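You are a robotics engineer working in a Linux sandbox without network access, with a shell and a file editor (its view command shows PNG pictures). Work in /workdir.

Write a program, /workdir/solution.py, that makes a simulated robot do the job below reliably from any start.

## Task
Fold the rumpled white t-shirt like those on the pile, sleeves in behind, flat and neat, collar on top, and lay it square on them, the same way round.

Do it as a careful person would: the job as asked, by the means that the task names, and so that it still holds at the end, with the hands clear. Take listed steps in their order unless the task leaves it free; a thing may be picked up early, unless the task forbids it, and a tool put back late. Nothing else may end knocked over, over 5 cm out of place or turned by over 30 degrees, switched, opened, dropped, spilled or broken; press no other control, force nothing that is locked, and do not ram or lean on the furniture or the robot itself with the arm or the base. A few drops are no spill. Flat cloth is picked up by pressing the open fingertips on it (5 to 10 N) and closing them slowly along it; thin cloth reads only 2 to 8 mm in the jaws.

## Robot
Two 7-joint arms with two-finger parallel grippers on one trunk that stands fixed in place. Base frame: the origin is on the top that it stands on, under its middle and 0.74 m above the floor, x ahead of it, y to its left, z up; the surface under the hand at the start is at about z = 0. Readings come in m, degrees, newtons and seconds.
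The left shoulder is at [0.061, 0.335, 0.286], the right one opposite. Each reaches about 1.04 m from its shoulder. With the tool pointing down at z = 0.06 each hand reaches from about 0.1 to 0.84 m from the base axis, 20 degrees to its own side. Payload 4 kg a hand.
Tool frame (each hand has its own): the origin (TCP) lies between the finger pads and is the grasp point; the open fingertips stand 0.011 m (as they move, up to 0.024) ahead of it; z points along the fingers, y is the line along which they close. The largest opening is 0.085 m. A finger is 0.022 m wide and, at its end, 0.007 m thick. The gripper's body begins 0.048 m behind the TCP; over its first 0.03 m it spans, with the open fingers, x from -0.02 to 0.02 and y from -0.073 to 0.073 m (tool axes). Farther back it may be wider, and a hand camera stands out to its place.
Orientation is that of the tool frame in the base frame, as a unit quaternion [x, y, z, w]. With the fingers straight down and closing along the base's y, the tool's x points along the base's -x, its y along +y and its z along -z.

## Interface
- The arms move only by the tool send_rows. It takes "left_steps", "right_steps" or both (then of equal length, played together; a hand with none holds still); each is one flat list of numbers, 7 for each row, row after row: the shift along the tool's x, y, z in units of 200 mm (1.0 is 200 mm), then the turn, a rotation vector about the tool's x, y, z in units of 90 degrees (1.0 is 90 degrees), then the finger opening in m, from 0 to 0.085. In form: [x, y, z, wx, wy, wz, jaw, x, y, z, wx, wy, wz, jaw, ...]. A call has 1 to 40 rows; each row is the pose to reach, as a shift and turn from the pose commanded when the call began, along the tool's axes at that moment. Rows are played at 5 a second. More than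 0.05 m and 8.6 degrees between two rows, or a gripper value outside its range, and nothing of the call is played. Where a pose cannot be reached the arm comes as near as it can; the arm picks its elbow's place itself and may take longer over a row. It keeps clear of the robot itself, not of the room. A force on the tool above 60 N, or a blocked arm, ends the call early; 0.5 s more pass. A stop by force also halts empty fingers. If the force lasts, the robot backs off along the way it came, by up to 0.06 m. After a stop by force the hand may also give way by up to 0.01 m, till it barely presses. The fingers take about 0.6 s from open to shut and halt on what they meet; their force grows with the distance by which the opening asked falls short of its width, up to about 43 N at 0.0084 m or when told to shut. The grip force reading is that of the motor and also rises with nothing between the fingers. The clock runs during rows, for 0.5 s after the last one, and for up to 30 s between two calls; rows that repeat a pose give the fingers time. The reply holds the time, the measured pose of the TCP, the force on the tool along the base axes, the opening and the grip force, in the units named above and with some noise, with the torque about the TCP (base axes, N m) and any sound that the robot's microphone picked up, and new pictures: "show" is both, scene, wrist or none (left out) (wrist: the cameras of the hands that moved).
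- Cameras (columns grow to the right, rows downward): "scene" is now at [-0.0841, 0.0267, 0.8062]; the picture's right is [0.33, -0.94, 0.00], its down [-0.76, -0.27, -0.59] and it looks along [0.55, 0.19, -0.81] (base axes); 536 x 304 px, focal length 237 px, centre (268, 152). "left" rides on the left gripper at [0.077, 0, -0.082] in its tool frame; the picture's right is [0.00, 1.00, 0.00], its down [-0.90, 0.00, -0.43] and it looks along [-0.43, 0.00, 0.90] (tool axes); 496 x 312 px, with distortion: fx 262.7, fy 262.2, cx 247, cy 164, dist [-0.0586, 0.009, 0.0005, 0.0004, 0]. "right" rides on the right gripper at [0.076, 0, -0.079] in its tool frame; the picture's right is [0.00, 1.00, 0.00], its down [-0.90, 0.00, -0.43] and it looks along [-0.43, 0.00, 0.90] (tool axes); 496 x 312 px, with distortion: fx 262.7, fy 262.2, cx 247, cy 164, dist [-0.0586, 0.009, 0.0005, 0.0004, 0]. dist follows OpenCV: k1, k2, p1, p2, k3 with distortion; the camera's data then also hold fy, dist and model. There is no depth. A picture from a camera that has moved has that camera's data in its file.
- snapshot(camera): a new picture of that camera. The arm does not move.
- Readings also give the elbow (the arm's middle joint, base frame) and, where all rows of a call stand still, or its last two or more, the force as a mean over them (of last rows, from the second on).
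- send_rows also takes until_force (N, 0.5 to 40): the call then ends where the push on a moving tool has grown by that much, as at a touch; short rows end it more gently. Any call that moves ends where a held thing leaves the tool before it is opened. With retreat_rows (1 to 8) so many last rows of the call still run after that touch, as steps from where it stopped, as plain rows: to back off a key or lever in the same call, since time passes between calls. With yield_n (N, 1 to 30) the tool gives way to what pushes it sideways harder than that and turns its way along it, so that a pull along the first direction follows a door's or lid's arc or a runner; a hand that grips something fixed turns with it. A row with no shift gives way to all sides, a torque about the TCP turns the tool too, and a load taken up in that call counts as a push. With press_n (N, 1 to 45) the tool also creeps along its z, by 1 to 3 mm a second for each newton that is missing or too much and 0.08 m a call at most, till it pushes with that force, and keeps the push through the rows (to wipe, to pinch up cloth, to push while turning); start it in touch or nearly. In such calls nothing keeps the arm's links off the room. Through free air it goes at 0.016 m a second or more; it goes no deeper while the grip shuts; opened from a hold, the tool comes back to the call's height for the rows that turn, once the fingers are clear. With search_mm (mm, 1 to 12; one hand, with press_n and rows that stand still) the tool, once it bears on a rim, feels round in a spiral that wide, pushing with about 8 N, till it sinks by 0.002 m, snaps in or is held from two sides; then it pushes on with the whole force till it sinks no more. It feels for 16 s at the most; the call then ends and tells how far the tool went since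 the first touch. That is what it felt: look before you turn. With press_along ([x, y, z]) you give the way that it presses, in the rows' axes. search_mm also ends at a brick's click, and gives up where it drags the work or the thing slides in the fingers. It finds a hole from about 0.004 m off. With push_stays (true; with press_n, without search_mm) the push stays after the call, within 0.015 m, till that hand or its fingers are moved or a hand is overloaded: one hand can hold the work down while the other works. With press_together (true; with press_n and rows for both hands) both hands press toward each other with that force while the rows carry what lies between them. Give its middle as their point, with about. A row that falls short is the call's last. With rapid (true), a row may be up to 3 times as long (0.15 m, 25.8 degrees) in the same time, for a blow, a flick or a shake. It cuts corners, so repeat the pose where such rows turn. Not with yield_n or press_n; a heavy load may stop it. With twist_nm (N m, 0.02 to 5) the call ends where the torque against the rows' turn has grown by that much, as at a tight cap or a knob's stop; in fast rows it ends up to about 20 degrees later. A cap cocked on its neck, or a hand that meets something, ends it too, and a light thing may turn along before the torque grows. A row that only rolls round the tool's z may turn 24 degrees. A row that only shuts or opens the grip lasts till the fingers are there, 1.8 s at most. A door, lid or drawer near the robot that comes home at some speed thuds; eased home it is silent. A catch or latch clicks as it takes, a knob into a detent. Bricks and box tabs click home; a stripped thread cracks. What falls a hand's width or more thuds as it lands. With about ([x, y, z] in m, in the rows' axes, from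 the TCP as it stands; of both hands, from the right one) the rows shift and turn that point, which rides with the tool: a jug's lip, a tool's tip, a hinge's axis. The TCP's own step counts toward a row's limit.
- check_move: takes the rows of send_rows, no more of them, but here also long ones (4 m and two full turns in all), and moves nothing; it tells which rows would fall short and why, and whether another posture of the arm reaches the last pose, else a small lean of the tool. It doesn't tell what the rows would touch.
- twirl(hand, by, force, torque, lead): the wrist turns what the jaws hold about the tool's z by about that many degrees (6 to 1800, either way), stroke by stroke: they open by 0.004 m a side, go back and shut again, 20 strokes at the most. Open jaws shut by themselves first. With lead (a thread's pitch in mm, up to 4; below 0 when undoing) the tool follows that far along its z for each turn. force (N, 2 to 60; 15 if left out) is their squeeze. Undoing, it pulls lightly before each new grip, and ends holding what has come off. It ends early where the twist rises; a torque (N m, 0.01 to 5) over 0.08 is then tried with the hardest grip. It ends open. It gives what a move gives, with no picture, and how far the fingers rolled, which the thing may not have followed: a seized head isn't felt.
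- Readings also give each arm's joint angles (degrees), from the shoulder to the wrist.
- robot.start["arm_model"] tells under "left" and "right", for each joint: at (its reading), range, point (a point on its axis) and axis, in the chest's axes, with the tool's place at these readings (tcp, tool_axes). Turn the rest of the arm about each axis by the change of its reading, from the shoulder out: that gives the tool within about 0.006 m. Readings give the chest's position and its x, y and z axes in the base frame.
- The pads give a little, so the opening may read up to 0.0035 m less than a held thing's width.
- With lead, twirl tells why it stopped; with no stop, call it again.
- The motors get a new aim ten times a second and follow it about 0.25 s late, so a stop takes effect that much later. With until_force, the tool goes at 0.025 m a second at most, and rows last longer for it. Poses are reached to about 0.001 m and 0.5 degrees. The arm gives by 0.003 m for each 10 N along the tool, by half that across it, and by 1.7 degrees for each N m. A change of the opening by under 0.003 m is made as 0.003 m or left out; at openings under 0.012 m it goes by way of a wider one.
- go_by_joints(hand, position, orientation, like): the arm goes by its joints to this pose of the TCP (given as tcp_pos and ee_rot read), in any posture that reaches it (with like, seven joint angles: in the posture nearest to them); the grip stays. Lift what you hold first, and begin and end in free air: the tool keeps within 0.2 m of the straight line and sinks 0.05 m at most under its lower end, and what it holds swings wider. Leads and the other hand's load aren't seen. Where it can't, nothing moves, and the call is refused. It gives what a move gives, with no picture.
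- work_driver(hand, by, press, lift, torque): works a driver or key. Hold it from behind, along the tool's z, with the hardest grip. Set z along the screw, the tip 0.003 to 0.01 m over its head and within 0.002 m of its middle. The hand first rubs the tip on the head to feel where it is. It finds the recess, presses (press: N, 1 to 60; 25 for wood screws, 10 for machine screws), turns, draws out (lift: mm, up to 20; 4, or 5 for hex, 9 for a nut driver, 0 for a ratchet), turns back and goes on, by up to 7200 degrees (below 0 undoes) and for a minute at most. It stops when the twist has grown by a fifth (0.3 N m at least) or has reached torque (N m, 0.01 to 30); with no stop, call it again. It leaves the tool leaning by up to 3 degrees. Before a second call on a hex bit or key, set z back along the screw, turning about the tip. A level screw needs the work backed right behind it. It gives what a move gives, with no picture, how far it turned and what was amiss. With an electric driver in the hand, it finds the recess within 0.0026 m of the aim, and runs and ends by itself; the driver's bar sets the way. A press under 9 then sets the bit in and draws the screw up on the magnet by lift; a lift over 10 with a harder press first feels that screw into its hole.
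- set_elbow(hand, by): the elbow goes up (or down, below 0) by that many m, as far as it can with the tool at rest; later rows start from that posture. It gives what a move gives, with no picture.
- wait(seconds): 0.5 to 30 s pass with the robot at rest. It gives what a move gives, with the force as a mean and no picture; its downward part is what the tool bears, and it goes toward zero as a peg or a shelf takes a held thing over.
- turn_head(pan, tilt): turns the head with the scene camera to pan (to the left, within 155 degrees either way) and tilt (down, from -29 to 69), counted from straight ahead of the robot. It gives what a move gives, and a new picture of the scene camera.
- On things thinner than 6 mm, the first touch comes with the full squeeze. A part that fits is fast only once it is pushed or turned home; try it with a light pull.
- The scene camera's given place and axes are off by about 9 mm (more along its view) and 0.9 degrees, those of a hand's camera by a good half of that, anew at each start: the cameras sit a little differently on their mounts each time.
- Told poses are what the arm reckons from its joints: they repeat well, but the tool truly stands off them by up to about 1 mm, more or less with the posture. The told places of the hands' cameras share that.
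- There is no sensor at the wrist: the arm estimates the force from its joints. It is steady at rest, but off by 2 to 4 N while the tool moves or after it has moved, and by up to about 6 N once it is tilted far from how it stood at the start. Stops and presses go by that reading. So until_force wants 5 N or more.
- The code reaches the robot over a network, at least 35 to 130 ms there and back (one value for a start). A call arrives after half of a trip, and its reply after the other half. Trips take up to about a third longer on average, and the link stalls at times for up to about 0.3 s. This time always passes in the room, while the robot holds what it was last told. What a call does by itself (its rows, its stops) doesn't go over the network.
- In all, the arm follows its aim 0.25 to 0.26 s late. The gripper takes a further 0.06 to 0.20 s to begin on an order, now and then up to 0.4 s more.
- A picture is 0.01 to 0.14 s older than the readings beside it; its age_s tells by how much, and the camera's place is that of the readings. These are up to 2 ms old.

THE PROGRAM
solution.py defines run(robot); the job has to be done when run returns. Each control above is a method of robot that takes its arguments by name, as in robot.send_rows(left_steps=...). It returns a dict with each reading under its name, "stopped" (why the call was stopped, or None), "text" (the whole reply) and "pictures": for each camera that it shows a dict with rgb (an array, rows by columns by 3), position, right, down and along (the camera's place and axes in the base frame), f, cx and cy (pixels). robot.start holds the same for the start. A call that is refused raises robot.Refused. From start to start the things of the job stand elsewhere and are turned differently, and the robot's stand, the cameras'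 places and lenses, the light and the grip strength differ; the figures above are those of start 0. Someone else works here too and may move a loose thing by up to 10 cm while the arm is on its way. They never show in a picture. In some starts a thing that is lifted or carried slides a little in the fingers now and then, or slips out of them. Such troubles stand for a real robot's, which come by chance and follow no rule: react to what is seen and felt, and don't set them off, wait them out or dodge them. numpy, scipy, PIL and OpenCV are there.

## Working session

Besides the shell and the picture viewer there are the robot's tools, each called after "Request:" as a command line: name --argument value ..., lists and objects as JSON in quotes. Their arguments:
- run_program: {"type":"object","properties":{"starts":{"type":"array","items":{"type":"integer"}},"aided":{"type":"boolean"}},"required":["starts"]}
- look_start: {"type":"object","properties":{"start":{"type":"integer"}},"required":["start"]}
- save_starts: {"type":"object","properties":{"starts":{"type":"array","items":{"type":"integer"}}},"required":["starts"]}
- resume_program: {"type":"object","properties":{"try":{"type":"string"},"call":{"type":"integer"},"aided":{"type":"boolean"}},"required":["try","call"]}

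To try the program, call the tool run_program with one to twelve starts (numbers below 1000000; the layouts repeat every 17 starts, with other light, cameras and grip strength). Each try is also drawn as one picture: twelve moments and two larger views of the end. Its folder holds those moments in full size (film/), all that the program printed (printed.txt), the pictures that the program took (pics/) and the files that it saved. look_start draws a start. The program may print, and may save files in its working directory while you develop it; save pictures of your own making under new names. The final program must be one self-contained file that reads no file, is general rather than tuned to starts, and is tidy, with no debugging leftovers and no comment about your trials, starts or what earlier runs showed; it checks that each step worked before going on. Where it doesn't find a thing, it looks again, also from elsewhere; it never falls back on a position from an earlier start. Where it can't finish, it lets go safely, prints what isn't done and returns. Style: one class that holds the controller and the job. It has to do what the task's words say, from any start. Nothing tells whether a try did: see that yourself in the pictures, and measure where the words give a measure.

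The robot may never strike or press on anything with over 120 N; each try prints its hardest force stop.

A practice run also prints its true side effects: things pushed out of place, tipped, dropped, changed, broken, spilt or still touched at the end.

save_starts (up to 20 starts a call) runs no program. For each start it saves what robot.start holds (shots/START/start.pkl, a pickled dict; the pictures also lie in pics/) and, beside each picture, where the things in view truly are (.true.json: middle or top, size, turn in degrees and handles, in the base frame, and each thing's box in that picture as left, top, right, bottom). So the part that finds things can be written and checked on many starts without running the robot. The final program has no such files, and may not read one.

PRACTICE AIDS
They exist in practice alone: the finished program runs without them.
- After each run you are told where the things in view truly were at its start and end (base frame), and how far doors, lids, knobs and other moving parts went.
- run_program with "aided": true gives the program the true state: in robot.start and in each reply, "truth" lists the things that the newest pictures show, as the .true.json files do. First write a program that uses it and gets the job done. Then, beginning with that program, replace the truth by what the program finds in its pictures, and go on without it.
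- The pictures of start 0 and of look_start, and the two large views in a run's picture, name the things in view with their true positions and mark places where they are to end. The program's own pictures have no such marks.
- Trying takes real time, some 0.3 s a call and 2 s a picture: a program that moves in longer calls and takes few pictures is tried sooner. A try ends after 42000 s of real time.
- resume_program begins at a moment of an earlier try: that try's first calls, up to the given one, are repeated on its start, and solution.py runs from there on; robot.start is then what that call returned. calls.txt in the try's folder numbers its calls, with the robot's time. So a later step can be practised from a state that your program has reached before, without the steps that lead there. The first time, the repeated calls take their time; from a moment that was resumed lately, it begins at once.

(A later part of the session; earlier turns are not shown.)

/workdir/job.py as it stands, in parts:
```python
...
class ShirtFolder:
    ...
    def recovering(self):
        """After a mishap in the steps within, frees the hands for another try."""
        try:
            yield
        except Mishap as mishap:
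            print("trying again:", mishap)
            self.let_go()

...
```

Request:
run_program --starts '[85,86,241,89,90,91,92,94,95,97,99,101]' --aided true

```text
start 85: the program ran to its end; ended at 1062 s after 367 calls; force stops 0; side effects: kid pile was pushed out of place; picture: runs/019_start85/film.png
truly, at the start (base frame, m): white printed t-shirt middle [0.438, 0.297, 0.024], its own corners (two of the hem, then the upper outer ends) [[0.456, 0.322, 0.001], [0.431, 0.317, 0.001], [0.415, 0.248, 0.001], [0.399, 0.37, 0.007]], the middle of its top edge [0.477, 0.251, 0.01], 23% lying open; folded t-shirt middle [0.504, 0.668, 0.031], turned -133.0 degrees; folded t-shirt middle [0.514, 0.664, 0.01], turned -136.0 degrees
truly, at the end (base frame, m): white printed t-shirt middle [0.627, 0.621, 0.05], its own corners (two of the hem, then the upper outer ends) [[0.739, 0.629, 0.043], [0.628, 0.511, 0.026], [0.648, 0.508, 0.043], [0.713, 0.605, 0.055]], the middle of its top edge [0.698, 0.567, 0.043], 32% lying open; folded t-shirt middle [0.631, 0.633, 0.031], turned -126.0 degrees; folded t-shirt middle [0.634, 0.631, 0.01], turned -124.0 degrees

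start 86: the program ran to its end; ended at 1072 s after 316 calls; force stops 1, the hardest at 60 N; side effects: none; picture: runs/019_start86/film.png
truly, at the start (base frame, m): white printed t-shirt middle [0.186, 0.13, 0.024], its own corners (two of the hem, then the upper outer ends) [[0.21, 0.149, 0.001], [0.185, 0.151, 0.001], [0.151, 0.089, 0.001], [0.167, 0.21, 0.007]], the middle of its top edge [0.211, 0.075, 0.01], 23% lying open; folded t-shirt middle [0.323, 0.424, 0.031], turned -129.0 degrees; folded t-shirt middle [0.337, 0.421, 0.01], turned -132.0 degrees
truly, at the end (base frame, m): white printed t-shirt middle [0.245, 0.007, 0.018], its own corners (two of the hem, then the upper outer ends) [[0.345, 0.026, 0.005], [0.417, 0.066, 0.005], [0.218, 0.012, 0.001], [0.111, -0.098, 0.006]], the middle of its top edge [0.163, -0.061, 0.003], 36% lying open

start 241: the program ran to its end; ended at 643 s after 210 calls; force stops 0; side effects: none; picture: runs/019_start241/film.png
truly, at the start (base frame, m): white printed t-shirt middle [0.239, -0.055, 0.024], its own corners (two of the hem, then the upper outer ends) [[0.227, -0.027, 0.001], [0.218, -0.051, 0.001], [0.269, -0.101, 0.001], [0.156, -0.052, 0.007]], the middle of its top edge [0.299, -0.046, 0.01], 23% lying open; folded t-shirt middle [0.247, 0.23, 0.031], turned -89.0 degrees; folded t-shirt middle [0.257, 0.233, 0.01], turned -92.0 degrees
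truly, at the end (base frame, m): white printed t-shirt middle [0.234, 0.258, 0.049], its own corners (two of the hem, then the upper outer ends) [[0.275, 0.333, 0.02], [0.291, 0.135, 0.023], [0.29, 0.2, 0.06], [0.29, 0.347, 0.029]], the middle of its top edge [0.343, 0.264, 0.043], 35% lying open; folded t-shirt middle [0.24, 0.233, 0.031], turned -85.0 degrees; folded t-shirt middle [0.246, 0.239, 0.01], turned -86.0 degrees

start 89: the program ran to its end; ended at 737 s after 232 calls; force stops 0; side effects: none; picture: runs/019_start89/film.png
truly, at the start (base frame, m): white printed t-shirt middle [0.169, -0.139, 0.024], its own corners (two of the hem, then the upper outer ends) [[0.191, -0.161, 0.001], [0.19, -0.136, 0.001], [0.123, -0.11, 0.001], [0.246, -0.11, 0.007]], the middle of its top edge [0.118, -0.171, 0.01], 23% lying open; folded t-shirt middle [0.466, -0.284, 0.031], turned 139.0 degrees; folded t-shirt middle [0.462, -0.297, 0.01], turned 137.0 degrees
truly, at the end (base frame, m): white printed t-shirt middle [0.48, -0.272, 0.054], its own corners (two of the hem, then the upper outer ends) [[0.517, -0.409, 0.049], [0.409, -0.293, 0.043], [0.4, -0.302, 0.043], [0.466, -0.352, 0.049]], the middle of its top edge [0.404, -0.372, 0.043], 32% lying open; folded t-shirt middle [0.472, -0.285, 0.031], turned 141.0 degrees; folded t-shirt middle [0.464, -0.297, 0.01], turned 136.0 degrees

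start 90: the program ran to its end; ended at 590 s after 190 calls; force stops 0; side effects: none; picture: runs/019_start90/film.png
truly, at the start (base frame, m): white printed t-shirt middle [0.338, -0.287, 0.024], its own corners (two of the hem, then the upper outer ends) [[0.366, -0.3, 0.001], [0.356, -0.277, 0.001], [0.285, -0.274, 0.001], [0.402, -0.235, 0.007]], the middle of its top edge [0.3, -0.334, 0.01], 23% lying open; folded t-shirt middle [0.649, -0.372, 0.031], turned 128.0 degrees; folded t-shirt middle [0.64, -0.377, 0.01], turned 126.0 degrees
truly, at the end (base frame, m): white printed t-shirt middle [0.669, -0.359, 0.053], its own corners (two of the hem, then the upper outer ends) [[0.706, -0.455, 0.002], [0.579, -0.359, 0.046], [0.622, -0.378, 0.043], [0.659, -0.449, 0.043]], the middle of its top edge [0.564, -0.433, 0.043], 32% lying open; folded t-shirt middle [0.646, -0.357, 0.031], turned 129.0 degrees; folded t-shirt middle [0.643, -0.363, 0.01], turned 129.0 degrees

start 91: the program ran to its end; ended at 867 s after 293 calls; force stops 0; side effects: none; picture: runs/019_start91/film.png
truly, at the start (base frame, m): white printed t-shirt middle [0.28, 0.376, 0.024], its own corners (two of the hem, then the upper outer ends) [[0.299, 0.4, 0.001], [0.274, 0.396, 0.001], [0.255, 0.328, 0.001], [0.244, 0.45, 0.007]], the middle of its top edge [0.317, 0.328, 0.01], 23% lying open; folded t-shirt middle [0.456, 0.645, 0.031], turned -135.0 degrees; folded t-shirt middle [0.465, 0.64, 0.01], turned -138.0 degrees
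truly, at the end (base frame, m): white printed t-shirt middle [0.44, 0.669, 0.056], its own corners (two of the hem, then the upper outer ends) [[0.547, 0.692, 0.031], [0.449, 0.618, 0.043], [0.429, 0.615, 0.063], [0.488, 0.638, 0.043]], the middle of its top edge [0.521, 0.56, 0.043], 30% lying open; folded t-shirt middle [0.444, 0.646, 0.031], turned -137.0 degrees; folded t-shirt middle [0.449, 0.644, 0.01], turned -136.0 degrees

start 92: the program ran to its end; ended at 855 s after 274 calls; force stops 0; side effects: none; picture: runs/019_start92/film.png
truly, at the start (base frame, m): white printed t-shirt middle [0.337, 0.493, 0.024], its own corners (two of the hem, then the upper outer ends) [[0.355, 0.517, 0.001], [0.33, 0.513, 0.001], [0.313, 0.444, 0.001], [0.299, 0.566, 0.007]], the middle of its top edge [0.375, 0.446, 0.01], 23% lying open; folded t-shirt middle [0.466, 0.739, 0.031], turned -134.0 degrees; folded t-shirt middle [0.476, 0.734, 0.01], turned -137.0 degrees
truly, at the end (base frame, m): white printed t-shirt middle [0.455, 0.748, 0.055], its own corners (two of the hem, then the upper outer ends) [[0.54, 0.704, 0.058], [0.506, 0.673, 0.06], [0.494, 0.703, 0.063], [0.505, 0.76, 0.051]], the middle of its top edge [0.525, 0.682, 0.061], 28% lying open; folded t-shirt middle [0.455, 0.734, 0.031], turned -131.0 degrees; folded t-shirt middle [0.466, 0.733, 0.01], turned -131.0 degrees

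start 94: the program ran to its end; ended at 659 s after 233 calls; force stops 0; side effects: none; picture: runs/019_start94/film.png
truly, at the start (base frame, m): white printed t-shirt middle [0.447, 0.306, 0.024], its own corners (two of the hem, then the upper outer ends) [[0.46, 0.334, 0.001], [0.436, 0.324, 0.001], [0.433, 0.253, 0.001], [0.394, 0.37, 0.007]], the middle of its top edge [0.493, 0.268, 0.01], 24% lying open; folded t-shirt middle [0.589, 0.556, 0.031], turned -129.0 degrees; folded t-shirt middle [0.604, 0.553, 0.01], turned -131.0 degrees
truly, at the end (base frame, m): white printed t-shirt middle [0.592, 0.563, 0.053], its own corners (two of the hem, then the upper outer ends) [[0.697, 0.592, 0.019], [0.565, 0.476, 0.047], [0.583, 0.483, 0.047], [0.725, 0.56, 0.022]], the middle of its top edge [0.655, 0.448, 0.044], 34% lying open; folded t-shirt middle [0.592, 0.552, 0.031], turned -126.0 degrees; folded t-shirt middle [0.603, 0.553, 0.01], turned -128.0 degrees

start 95: the program ran to its end; ended at 454 s after 145 calls; force stops 0; side effects: none; picture: runs/019_start95/film.png
truly, at the start (base frame, m): white printed t-shirt middle [0.176, -0.136, 0.024], its own corners (two of the hem, then the upper outer ends) [[0.203, -0.151, 0.001], [0.195, -0.127, 0.001], [0.125, -0.118, 0.001], [0.244, -0.089, 0.007]], the middle of its top edge [0.134, -0.179, 0.01], 23% lying open; folded t-shirt middle [0.482, -0.257, 0.031], turned 132.0 degrees; folded t-shirt middle [0.475, -0.264, 0.01], turned 129.0 degrees
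truly, at the end (base frame, m): white printed t-shirt middle [0.495, -0.248, 0.053], its own corners (two of the hem, then the upper outer ends) [[0.531, -0.373, 0.025], [0.404, -0.259, 0.048], [0.448, -0.308, 0.044], [0.443, -0.261, 0.048]], the middle of its top edge [0.404, -0.332, 0.043], 32% lying open; folded t-shirt middle [0.486, -0.255, 0.031], turned 133.0 degrees; folded t-shirt middle [0.48, -0.263, 0.01], turned 130.0 degrees

start 97: the program ran to its end; ended at 673 s after 213 calls; force stops 0; side effects: none; picture: runs/019_start97/film.png
truly, at the start (base frame, m): white printed t-shirt middle [0.334, -0.287, 0.024], its own corners (two of the hem, then the upper outer ends) [[0.357, -0.306, 0.001], [0.354, -0.281, 0.001], [0.286, -0.26, 0.001], [0.409, -0.252, 0.007]], the middle of its top edge [0.284, -0.322, 0.01], 23% lying open; folded t-shirt middle [0.647, -0.345, 0.031], turned 144.0 degrees; folded t-shirt middle [0.647, -0.361, 0.01], turned 141.0 degrees
truly, at the end (base frame, m): white printed t-shirt middle [0.659, -0.34, 0.054], its own corners (two of the hem, then the upper outer ends) [[0.648, -0.425, 0.046], [0.557, -0.334, 0.043], [0.555, -0.348, 0.044], [0.643, -0.415, 0.048]], the middle of its top edge [0.617, -0.442, 0.043], 30% lying open; folded t-shirt middle [0.643, -0.333, 0.031], turned 146.0 degrees; folded t-shirt middle [0.648, -0.345, 0.01], turned 144.0 degrees

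start 99: the program ran to its end; ended at 541 s after 213 calls; force stops 0; side effects: none; picture: runs/019_start99/film.png
truly, at the start (base frame, m): white printed t-shirt middle [0.326, 0.342, 0.024], its own corners (two of the hem, then the upper outer ends) [[0.347, 0.364, 0.001], [0.322, 0.362, 0.001], [0.298, 0.295, 0.001], [0.296, 0.418, 0.007]], the middle of its top edge [0.359, 0.291, 0.01], 24% lying open; folded t-shirt middle [0.561, 0.576, 0.031], turned -139.0 degrees; folded t-shirt middle [0.568, 0.569, 0.01], turned -141.0 degrees
truly, at the end (base frame, m): white printed t-shirt middle [0.301, 0.088, 0.012], its own corners (two of the hem, then the upper outer ends) [[0.502, 0.07, 0.005], [0.427, -0.122, 0.002], [0.325, 0.152, 0.007], [0.24, 0.273, 0.005]], the middle of its top edge [0.116, 0.112, 0.013], 57% lying open; folded t-shirt middle [0.561, 0.576, 0.031], turned -139.0 degrees; folded t-shirt middle [0.568, 0.569, 0.01], turned -141.0 degrees

start 101: the program ran to its end; ended at 613 s after 184 calls; force stops 1, the hardest at 60 N; side effects: none; picture: runs/019_start101/film.png
truly, at the start (base frame, m): white printed t-shirt middle [0.207, -0.087, 0.024], its own corners (two of the hem, then the upper outer ends) [[0.23, -0.108, 0.001], [0.228, -0.083, 0.001], [0.161, -0.059, 0.001], [0.284, -0.056, 0.007]], the middle of its top edge [0.157, -0.121, 0.01], 23% lying open; folded t-shirt middle [0.523, -0.25, 0.031], turned 144.0 degrees; folded t-shirt middle [0.523, -0.266, 0.01], turned 141.0 degrees
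truly, at the end (base frame, m): white printed t-shirt middle [0.537, -0.25, 0.053], its own corners (two of the hem, then the upper outer ends) [[0.539, -0.352, 0.052], [0.476, -0.295, 0.054], [0.508, -0.311, 0.051], [0.502, -0.304, 0.05]], the middle of its top edge [0.461, -0.328, 0.043], 30% lying open; folded t-shirt middle [0.526, -0.252, 0.031], turned 148.0 degrees; folded t-shirt middle [0.526, -0.268, 0.01], turned 144.0 degrees
```

```bash
cd /workdir; for d in runs/019_start*; do echo "== $d"; grep -E "^HANDLE|trying|over:|not done|NOT SQ|OVERHANG|^packet|FELT|SLID |BUDGET|Trace|STOP|END" $d/log.txt | sed -E 's/HANDLE (\w+) cost ([0-9.]+).*/\1(\2)/; s/trying again: /!/; s/^\[[0-9]+\] t=\S+ real=\S+ //; s/ fill.*//' | cut -c1-110 | tr '\n' '|'; echo; done
```

```text
== runs/019_start101
26 feel_pile<survey<run STOP=stopped in row 14 (right hand): the force on the tool changed by as much as was a|FELT 0.035 -> 0.0380|draw_out(0.4)|draw_out(0.5)|open_up(4.2)|36 move<handle<open_up<spread_out STOP=stopped in row 30 (right hand): the force on the tool passed its limit |!a move ended early: stopped in row 30 (right hand): the force on the tool passed its limit at 60 N (the readi|open_up(4.2)|lay_face_down(2.2)|lay_face_down(1.5)|lay_face_down(5.4)|fold_sides(4.0)|fold_sides(1.3)|fold_in_half(5.1)|packet 0.223x0.169|carry(1.6)|OVERHANG [[0.008, 0.005], [0.019, 0.021]]|NOT SQUARE the shirt does not lie square on the pile|END|
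== runs/019_start241
25 feel_pile<survey<run STOP=stopped in row 14 (right hand): the force on the tool changed by as much as was a|FELT 0.035 -> 0.0379|draw_out(0.1)|draw_out(0.1)|open_up(0.2)|draw_out(0.4)|open_up(0.2)|lay_face_down(1.5)|fold_sides(0.0)|fold_sides(1.7)|fold_in_half(0.5)|packet 0.222x0.188|SLID True (0.404,0.038) 3|packet 0.221x0.188|carry(2.0)|OVERHANG [[0.014, 0.003], [0.029, 0.007]]|carry(0.3)|OVERHANG [[-0.001, 0.016], [0.023, 0.055]]|NOT SQUARE the shirt does not lie square on the pile|SLID True (0.245,0.228) 3|!the right hand cannot get there: it found no way there; nothing moved|END|
== runs/019_start85
25 feel_pile<survey<run STOP=stopped in row 7 (left hand): the force on the tool changed by as much as was ask|FELT 0.021 -> 0.0379|draw_out(0.3)|!the right hand cannot get there: it found no way there; nothing moved|!the right hand cannot get there: it found no way there; nothing moved|draw_out(0.5)|!the right hand cannot get there: it found no way there; nothing moved|!the right hand cannot get there: it found no way there; nothing moved|!the left hand cannot get there: it found no way there; nothing moved|draw_out(0.3)|!the right hand cannot get there: it found no way there; nothing moved|draw_out(0.9)|draw_out(0.1)|open_up(0.3)|draw_out(0.2)|open_up(0.3)|draw_out(0.2)|go_by_joints travel<approach<handle<draw_out STOP=stopped (right hand): the arm was blocked (forearm on someth|!the right hand was held up: stopped (right hand): the arm was blocked (forearm on something outside); the com|draw_out(0.1)|open_up(0.3)|lay_face_down(2.7)|lay_face_down(5.8)|lay_face_down(2.2)|fold_sides(2.7)|fold_sides(0.3)|fold_in_half(0.7)|packet 0.218x0.190|SLID True (0.504,0.385) -44|packet 0.217x0.192|carry(2.0)|OVERHANG [[0.018, 0.007], [0.01, 0.022]]|carry(0.9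)|OVERHANG [[-0.003, 0.007], [0.04, 0.025]]|NOT SQUARE the shirt does not lie square on the pile|SLID False (0.625,0.622) -38|not done: the pile could not be put back in its place|END|
== runs/019_start86
26 feel_pile<survey<run STOP=stopped in row 16 (left hand): the force on the tool changed by as much as was as|FELT 0.039 -> 0.0379|draw_out(0.1)|draw_out(0.1)|open_up(0.4)|draw_out(0.1)|draw_out(0.1)|open_up(0.1)|draw_out(0.1)|open_up(0.1)|draw_out(0.1)|draw_out(0.1)|open_up(0.4)|draw_out(0.1)|open_up(0.1)|draw_out(0.1)|go_by_joints travel<approach<handle<draw_out STOP=stopped (right hand): the arm was blocked; the commanded pos|!the right hand was held up: stopped (right hand): the arm was blocked; the commanded pose is now the measured|draw_out(0.1)|open_up(1.1)|draw_out(0.1)|open_up(0.1)|lay_face_down(5.1)|lay_face_down(5.4)|draw_out(0.1)|go_by_joints travel<approach<handle<draw_out STOP=stopped (right hand): the force on the tool passed its limit|!the right hand was held up: stopped (right hand): the force on the tool passed its limit at 60 N (the reading|draw_out(0.7)|!the right hand cannot get there: it found no way there; nothing moved|!the right hand cannot get there: it found no way there; nothing moved|not done: the shirt could not be spread out flat|END|
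== runs/019_start89
25 feel_pile<survey<run STOP=stopped in row 21 (right hand): the force on the tool changed by as much as was a|FELT 0.049 -> 0.0380|draw_out(2.2)|draw_out(6.4)|open_up(2.5)|!the arms would fall short|open_up(2.7)|!the arms would fall short|open_up(2.7)|!the arms would fall short|draw_out(2.2)|open_up(9.9)|draw_out(2.2)|open_up(3.7)|lay_face_down(1.4)|lay_face_down(10.8)|lay_face_down(2.5)|fold_sides(5.2)|fold_sides(1.4)|fold_in_half(2.5)|packet 0.225x0.209|carry(1.1)|OVERHANG [[0.016, 0.012], [0.013, 0.022]]|NOT SQUARE the shirt does not lie square on the pile|END|
== runs/019_start90
26 feel_pile<survey<run STOP=stopped in row 17 (right hand): the force on the tool changed by as much as was a|FELT 0.039 -> 0.0380|draw_out(0.3)|open_up(0.1)|lay_face_down(2.5)|lay_face_down(3.5)|lay_face_down(1.4)|fold_sides(0.6)|fold_sides(0.0)|fold_in_half(3.8)|packet 0.234x0.201|SLID True (0.475,-0.462) -144|packet 0.234x0.201|carry(7.3)|OVERHANG [[0.016, 0.013], [0.003, 0.023]]|NOT SQUARE the shirt does not lie square on the pile|SLID True (0.659,-0.364) -142|END|
== runs/019_start91
25 feel_pile<survey<run STOP=stopped in row 13 (left hand): the force on the tool changed by as much as was as|FELT 0.035 -> 0.0388|draw_out(0.6)|draw_out(0.7)|open_up(2.8)|draw_out(3.4)|open_up(3.7)|lay_face_down(4.2)|lay_face_down(8.7)|fold_sides(1.4)|fold_sides(1.3)|fold_in_half(4.6)|packet 0.229x0.186|SLID True (0.508,0.361) -45|packet 0.229x0.186|carry(2.3)|OVERHANG [[0.018, 0.015], [-0.003, 0.023]]|NOT SQUARE the shirt does not lie square on the pile|SLID True (0.454,0.658) -49|END|
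== runs/019_start92
25 feel_pile<survey<run STOP=stopped in row 19 (left hand): the force on the tool changed by as much as was as|FELT 0.045 -> 0.0379|draw_out(0.5)|draw_out(0.5)|open_up(2.5)|lay_face_down(2.4)|lay_face_down(4.6)|lay_face_down(11.7)|lay_face_down(6.1)|fold_sides(0.0)|fold_sides(0.5)|fold_in_half(7.5)|!a move ended early: out of reach|fold_in_half(7.3)|packet 0.210x0.185|SLID True (0.526,0.459) -44|packet 0.210x0.185|carry(5.1)|OVERHANG [[0.003, -0.003], [0.005, 0.02]]|carry(2.2)|OVERHANG [[0.003, -0.001], [0.031, 0.005]]|carry(2.4)|OVERHANG [[0.002, -0.003], [0.017, 0.029]]|NOT SQUARE the shirt does not lie square on the pile|SLID True (0.453,0.742) -41|END|
== runs/019_start94
26 feel_pile<survey<run STOP=stopped in row 11 (left hand): the force on the tool changed by as much as was as|FELT 0.031 -> 0.0395|draw_out(0.3)|!the right hand cannot get there: it found no way there; nothing moved|!the right hand cannot get there: it found no way there; nothing moved|!the right hand cannot get there: it found no way there; nothing moved|draw_out(0.9)|!the right hand cannot get there: it found no way there; nothing moved|draw_out(0.9)|!the right hand cannot get there: it found no way there; nothing moved|draw_out(0.7)|!the right hand cannot get there: it found no way there; nothing moved|draw_out(0.5)|!the right hand cannot get there: it found no way there; nothing moved|open_up(2.6)|lay_face_down(3.6)|fold_sides(1.3)|fold_sides(0.3)|fold_in_half(0.8)|packet 0.220x0.184|SLID True (0.571,0.413) -39|packet 0.220x0.185|carry(2.5)|OVERHANG [[0.014, 0.018], [0.019, 0.031]]|NOT SQUARE the shirt does not lie square on the pile|SLID True (0.600,0.562) -45|END|
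== runs/019_start95
26 feel_pile<survey<run STOP=stopped in row 17 (right hand): the force on the tool changed by as much as was a|FELT 0.039 -> 0.0378|draw_out(0.7)|draw_out(3.4)|open_up(2.3)|lay_face_down(3.8)|fold_sides(4.7)|fold_sides(1.6)|fold_in_half(2.6)|packet 0.222x0.196|carry(2.0)|OVERHANG [[0.015, 0.008], [0.018, 0.024]]|NOT SQUARE the shirt does not lie square on the pile|END|
== runs/019_start97
26 feel_pile<survey<run STOP=stopped in row 15 (right hand): the force on the tool changed by as much as was a|FELT 0.035 -> 0.0382|draw_out(0.3)|draw_out(0.3)|open_up(0.1)|lay_face_down(4.4)|lay_face_down(2.5)|lay_face_down(6.1)|fold_sides(0.0)|fold_sides(1.2)|fold_in_half(2.9)|packet 0.231x0.173|SLID True (0.626,-0.375) -126|packet 0.231x0.172|carry(3.3)|OVERHANG [[0.013, 0.009], [-0.004, 0.002]]|carry(1.1)|OVERHANG [[0.006, 0.014], [0.021, 0.004]]|carry(1.1)|OVERHANG [[0.01, 0.005], [0.02, 0.026]]|NOT SQUARE the shirt does not lie square on the pile|SLID True (0.647,-0.334) -122|END|
== runs/019_start99
!the right hand cannot get there: it found no way there; nothing moved|26 feel_pile<survey<run STOP=stopped in row 10 (left hand): the force on the tool changed by as much as was as|FELT 0.027 -> 0.0387|draw_out(0.9)|!the right hand cannot get there: it found no way there; nothing moved|draw_out(0.7)|!the right hand cannot get there: it found no way there; nothing moved|draw_out(0.7)|draw_out(0.1)|!the right hand cannot get there: it found no way there; nothing moved|!the right hand cannot get there: it found no way there; nothing moved|!the right hand cannot get there: it found no way there; nothing moved|!the right hand cannot get there: it found no way there; nothing moved|!the right hand cannot get there: it found no way there; nothing moved|!the right hand cannot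 get there: it found no way there; nothing moved|draw_out(0.9)|draw_out(0.3)|open_up(2.1)|draw_out(0.1)|open_up(1.4)|!the right hand cannot get there: it found no way there; nothing moved|!the right hand cannot get there: it found no way there; nothing moved|!the right hand cannot get there: it found no way there; nothing moved|draw_out(0.5)|!the right hand cannot get there: it found no way there; nothing moved|!the right hand cannot get there: it found no way there; nothing moved|!the right hand cannot get there: it found no way there; nothing moved|!the right hand cannot get there: it found no way there; nothing moved|!the right hand cannot get there: it found no way there; nothing moved|draw_out(0.7)|!the right hand cannot get there: it found no way there; nothing moved|not done: the shirt could not be spread out flat|END|
```

```bash
cd /workdir; ls runs | tail -15; ls runs/019_start97 | head -100; cat tools/sheet.py
```

```text
018_start80
018_start82
018_start83
019_start101
019_start241
019_start85
019_start86
019_start89
019_start90
019_start91
019_start92
019_start94
019_start95
019_start97
019_start99
calls.txt
film
film.png
log.txt
look027.pkl
look048.pkl
look055.pkl
look063.pkl
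look077.pkl
look089.pkl
look100.pkl
look118.pkl
look129.pkl
look138.pkl
look151.pkl
look165.pkl
look175.pkl
look185.pkl
look194.pkl
look195.pkl
look203.pkl
look204.pkl
pics
printed.txt
solution.py
v01_draw_out.png
v02_draw_out.png
v03_open_up.png
v04_pair.png
v05_pair.png
v06_flat.png
v07_pair.png
v08_flat.png
v09_side.png
v10_side.png
v11_packet.png
v12_packet.png
v13_end_on.pkl
v13_end_on.png
v14_load.png
v15_end_on.pkl
v15_end_on.png
v16_load.png
v17_end_on.pkl
v17_end_on.png
v18_load.png
v19_end_on.pkl
v19_end_on.png
v20_load.png
v21_end_on.pkl
v21_end_on.png
v22_load.png
v23_end_on.pkl
v23_end_on.png
v24_load.png
v25_end_side0.pkl
v25_end_side0.png
v26_end_side1.pkl
v26_end_side1.png
v27_end_side2.pkl
v27_end_side2.png
import sys,glob,cv2,numpy as np,os
# sheet.py out scale cols files...
out,sc,cols=sys.argv[1],float(sys.argv[2]),int(sys.argv[3]); T=[]
for f in sys.argv[4:]:
    im=cv2.imread(f)
    if im is None: continue
    im=cv2.resize(im,None,fx=sc,fy=sc,interpolation=cv2.INTER_AREA if sc<1 else cv2.INTER_CUBIC)
    cv2.putText(im,f.replace('runs/','').replace('pics/','').replace('start','').replace('.png',''),(3,12),0,0.42,(0,0,255),1); T.append(im)
H=max(t.shape[0] for t in T); W=max(t.shape[1] for t in T)
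T=[cv2.copyMakeBorder(t,0,H-t.shape[0],0,W-t.shape[1],0) for t in T]
while len(T)%cols: T.append(T[0]*0)
cv2.imwrite(out,np.vstack([np.hstack(T[i:i+cols]) for i in range(0,len(T),cols)]))
```

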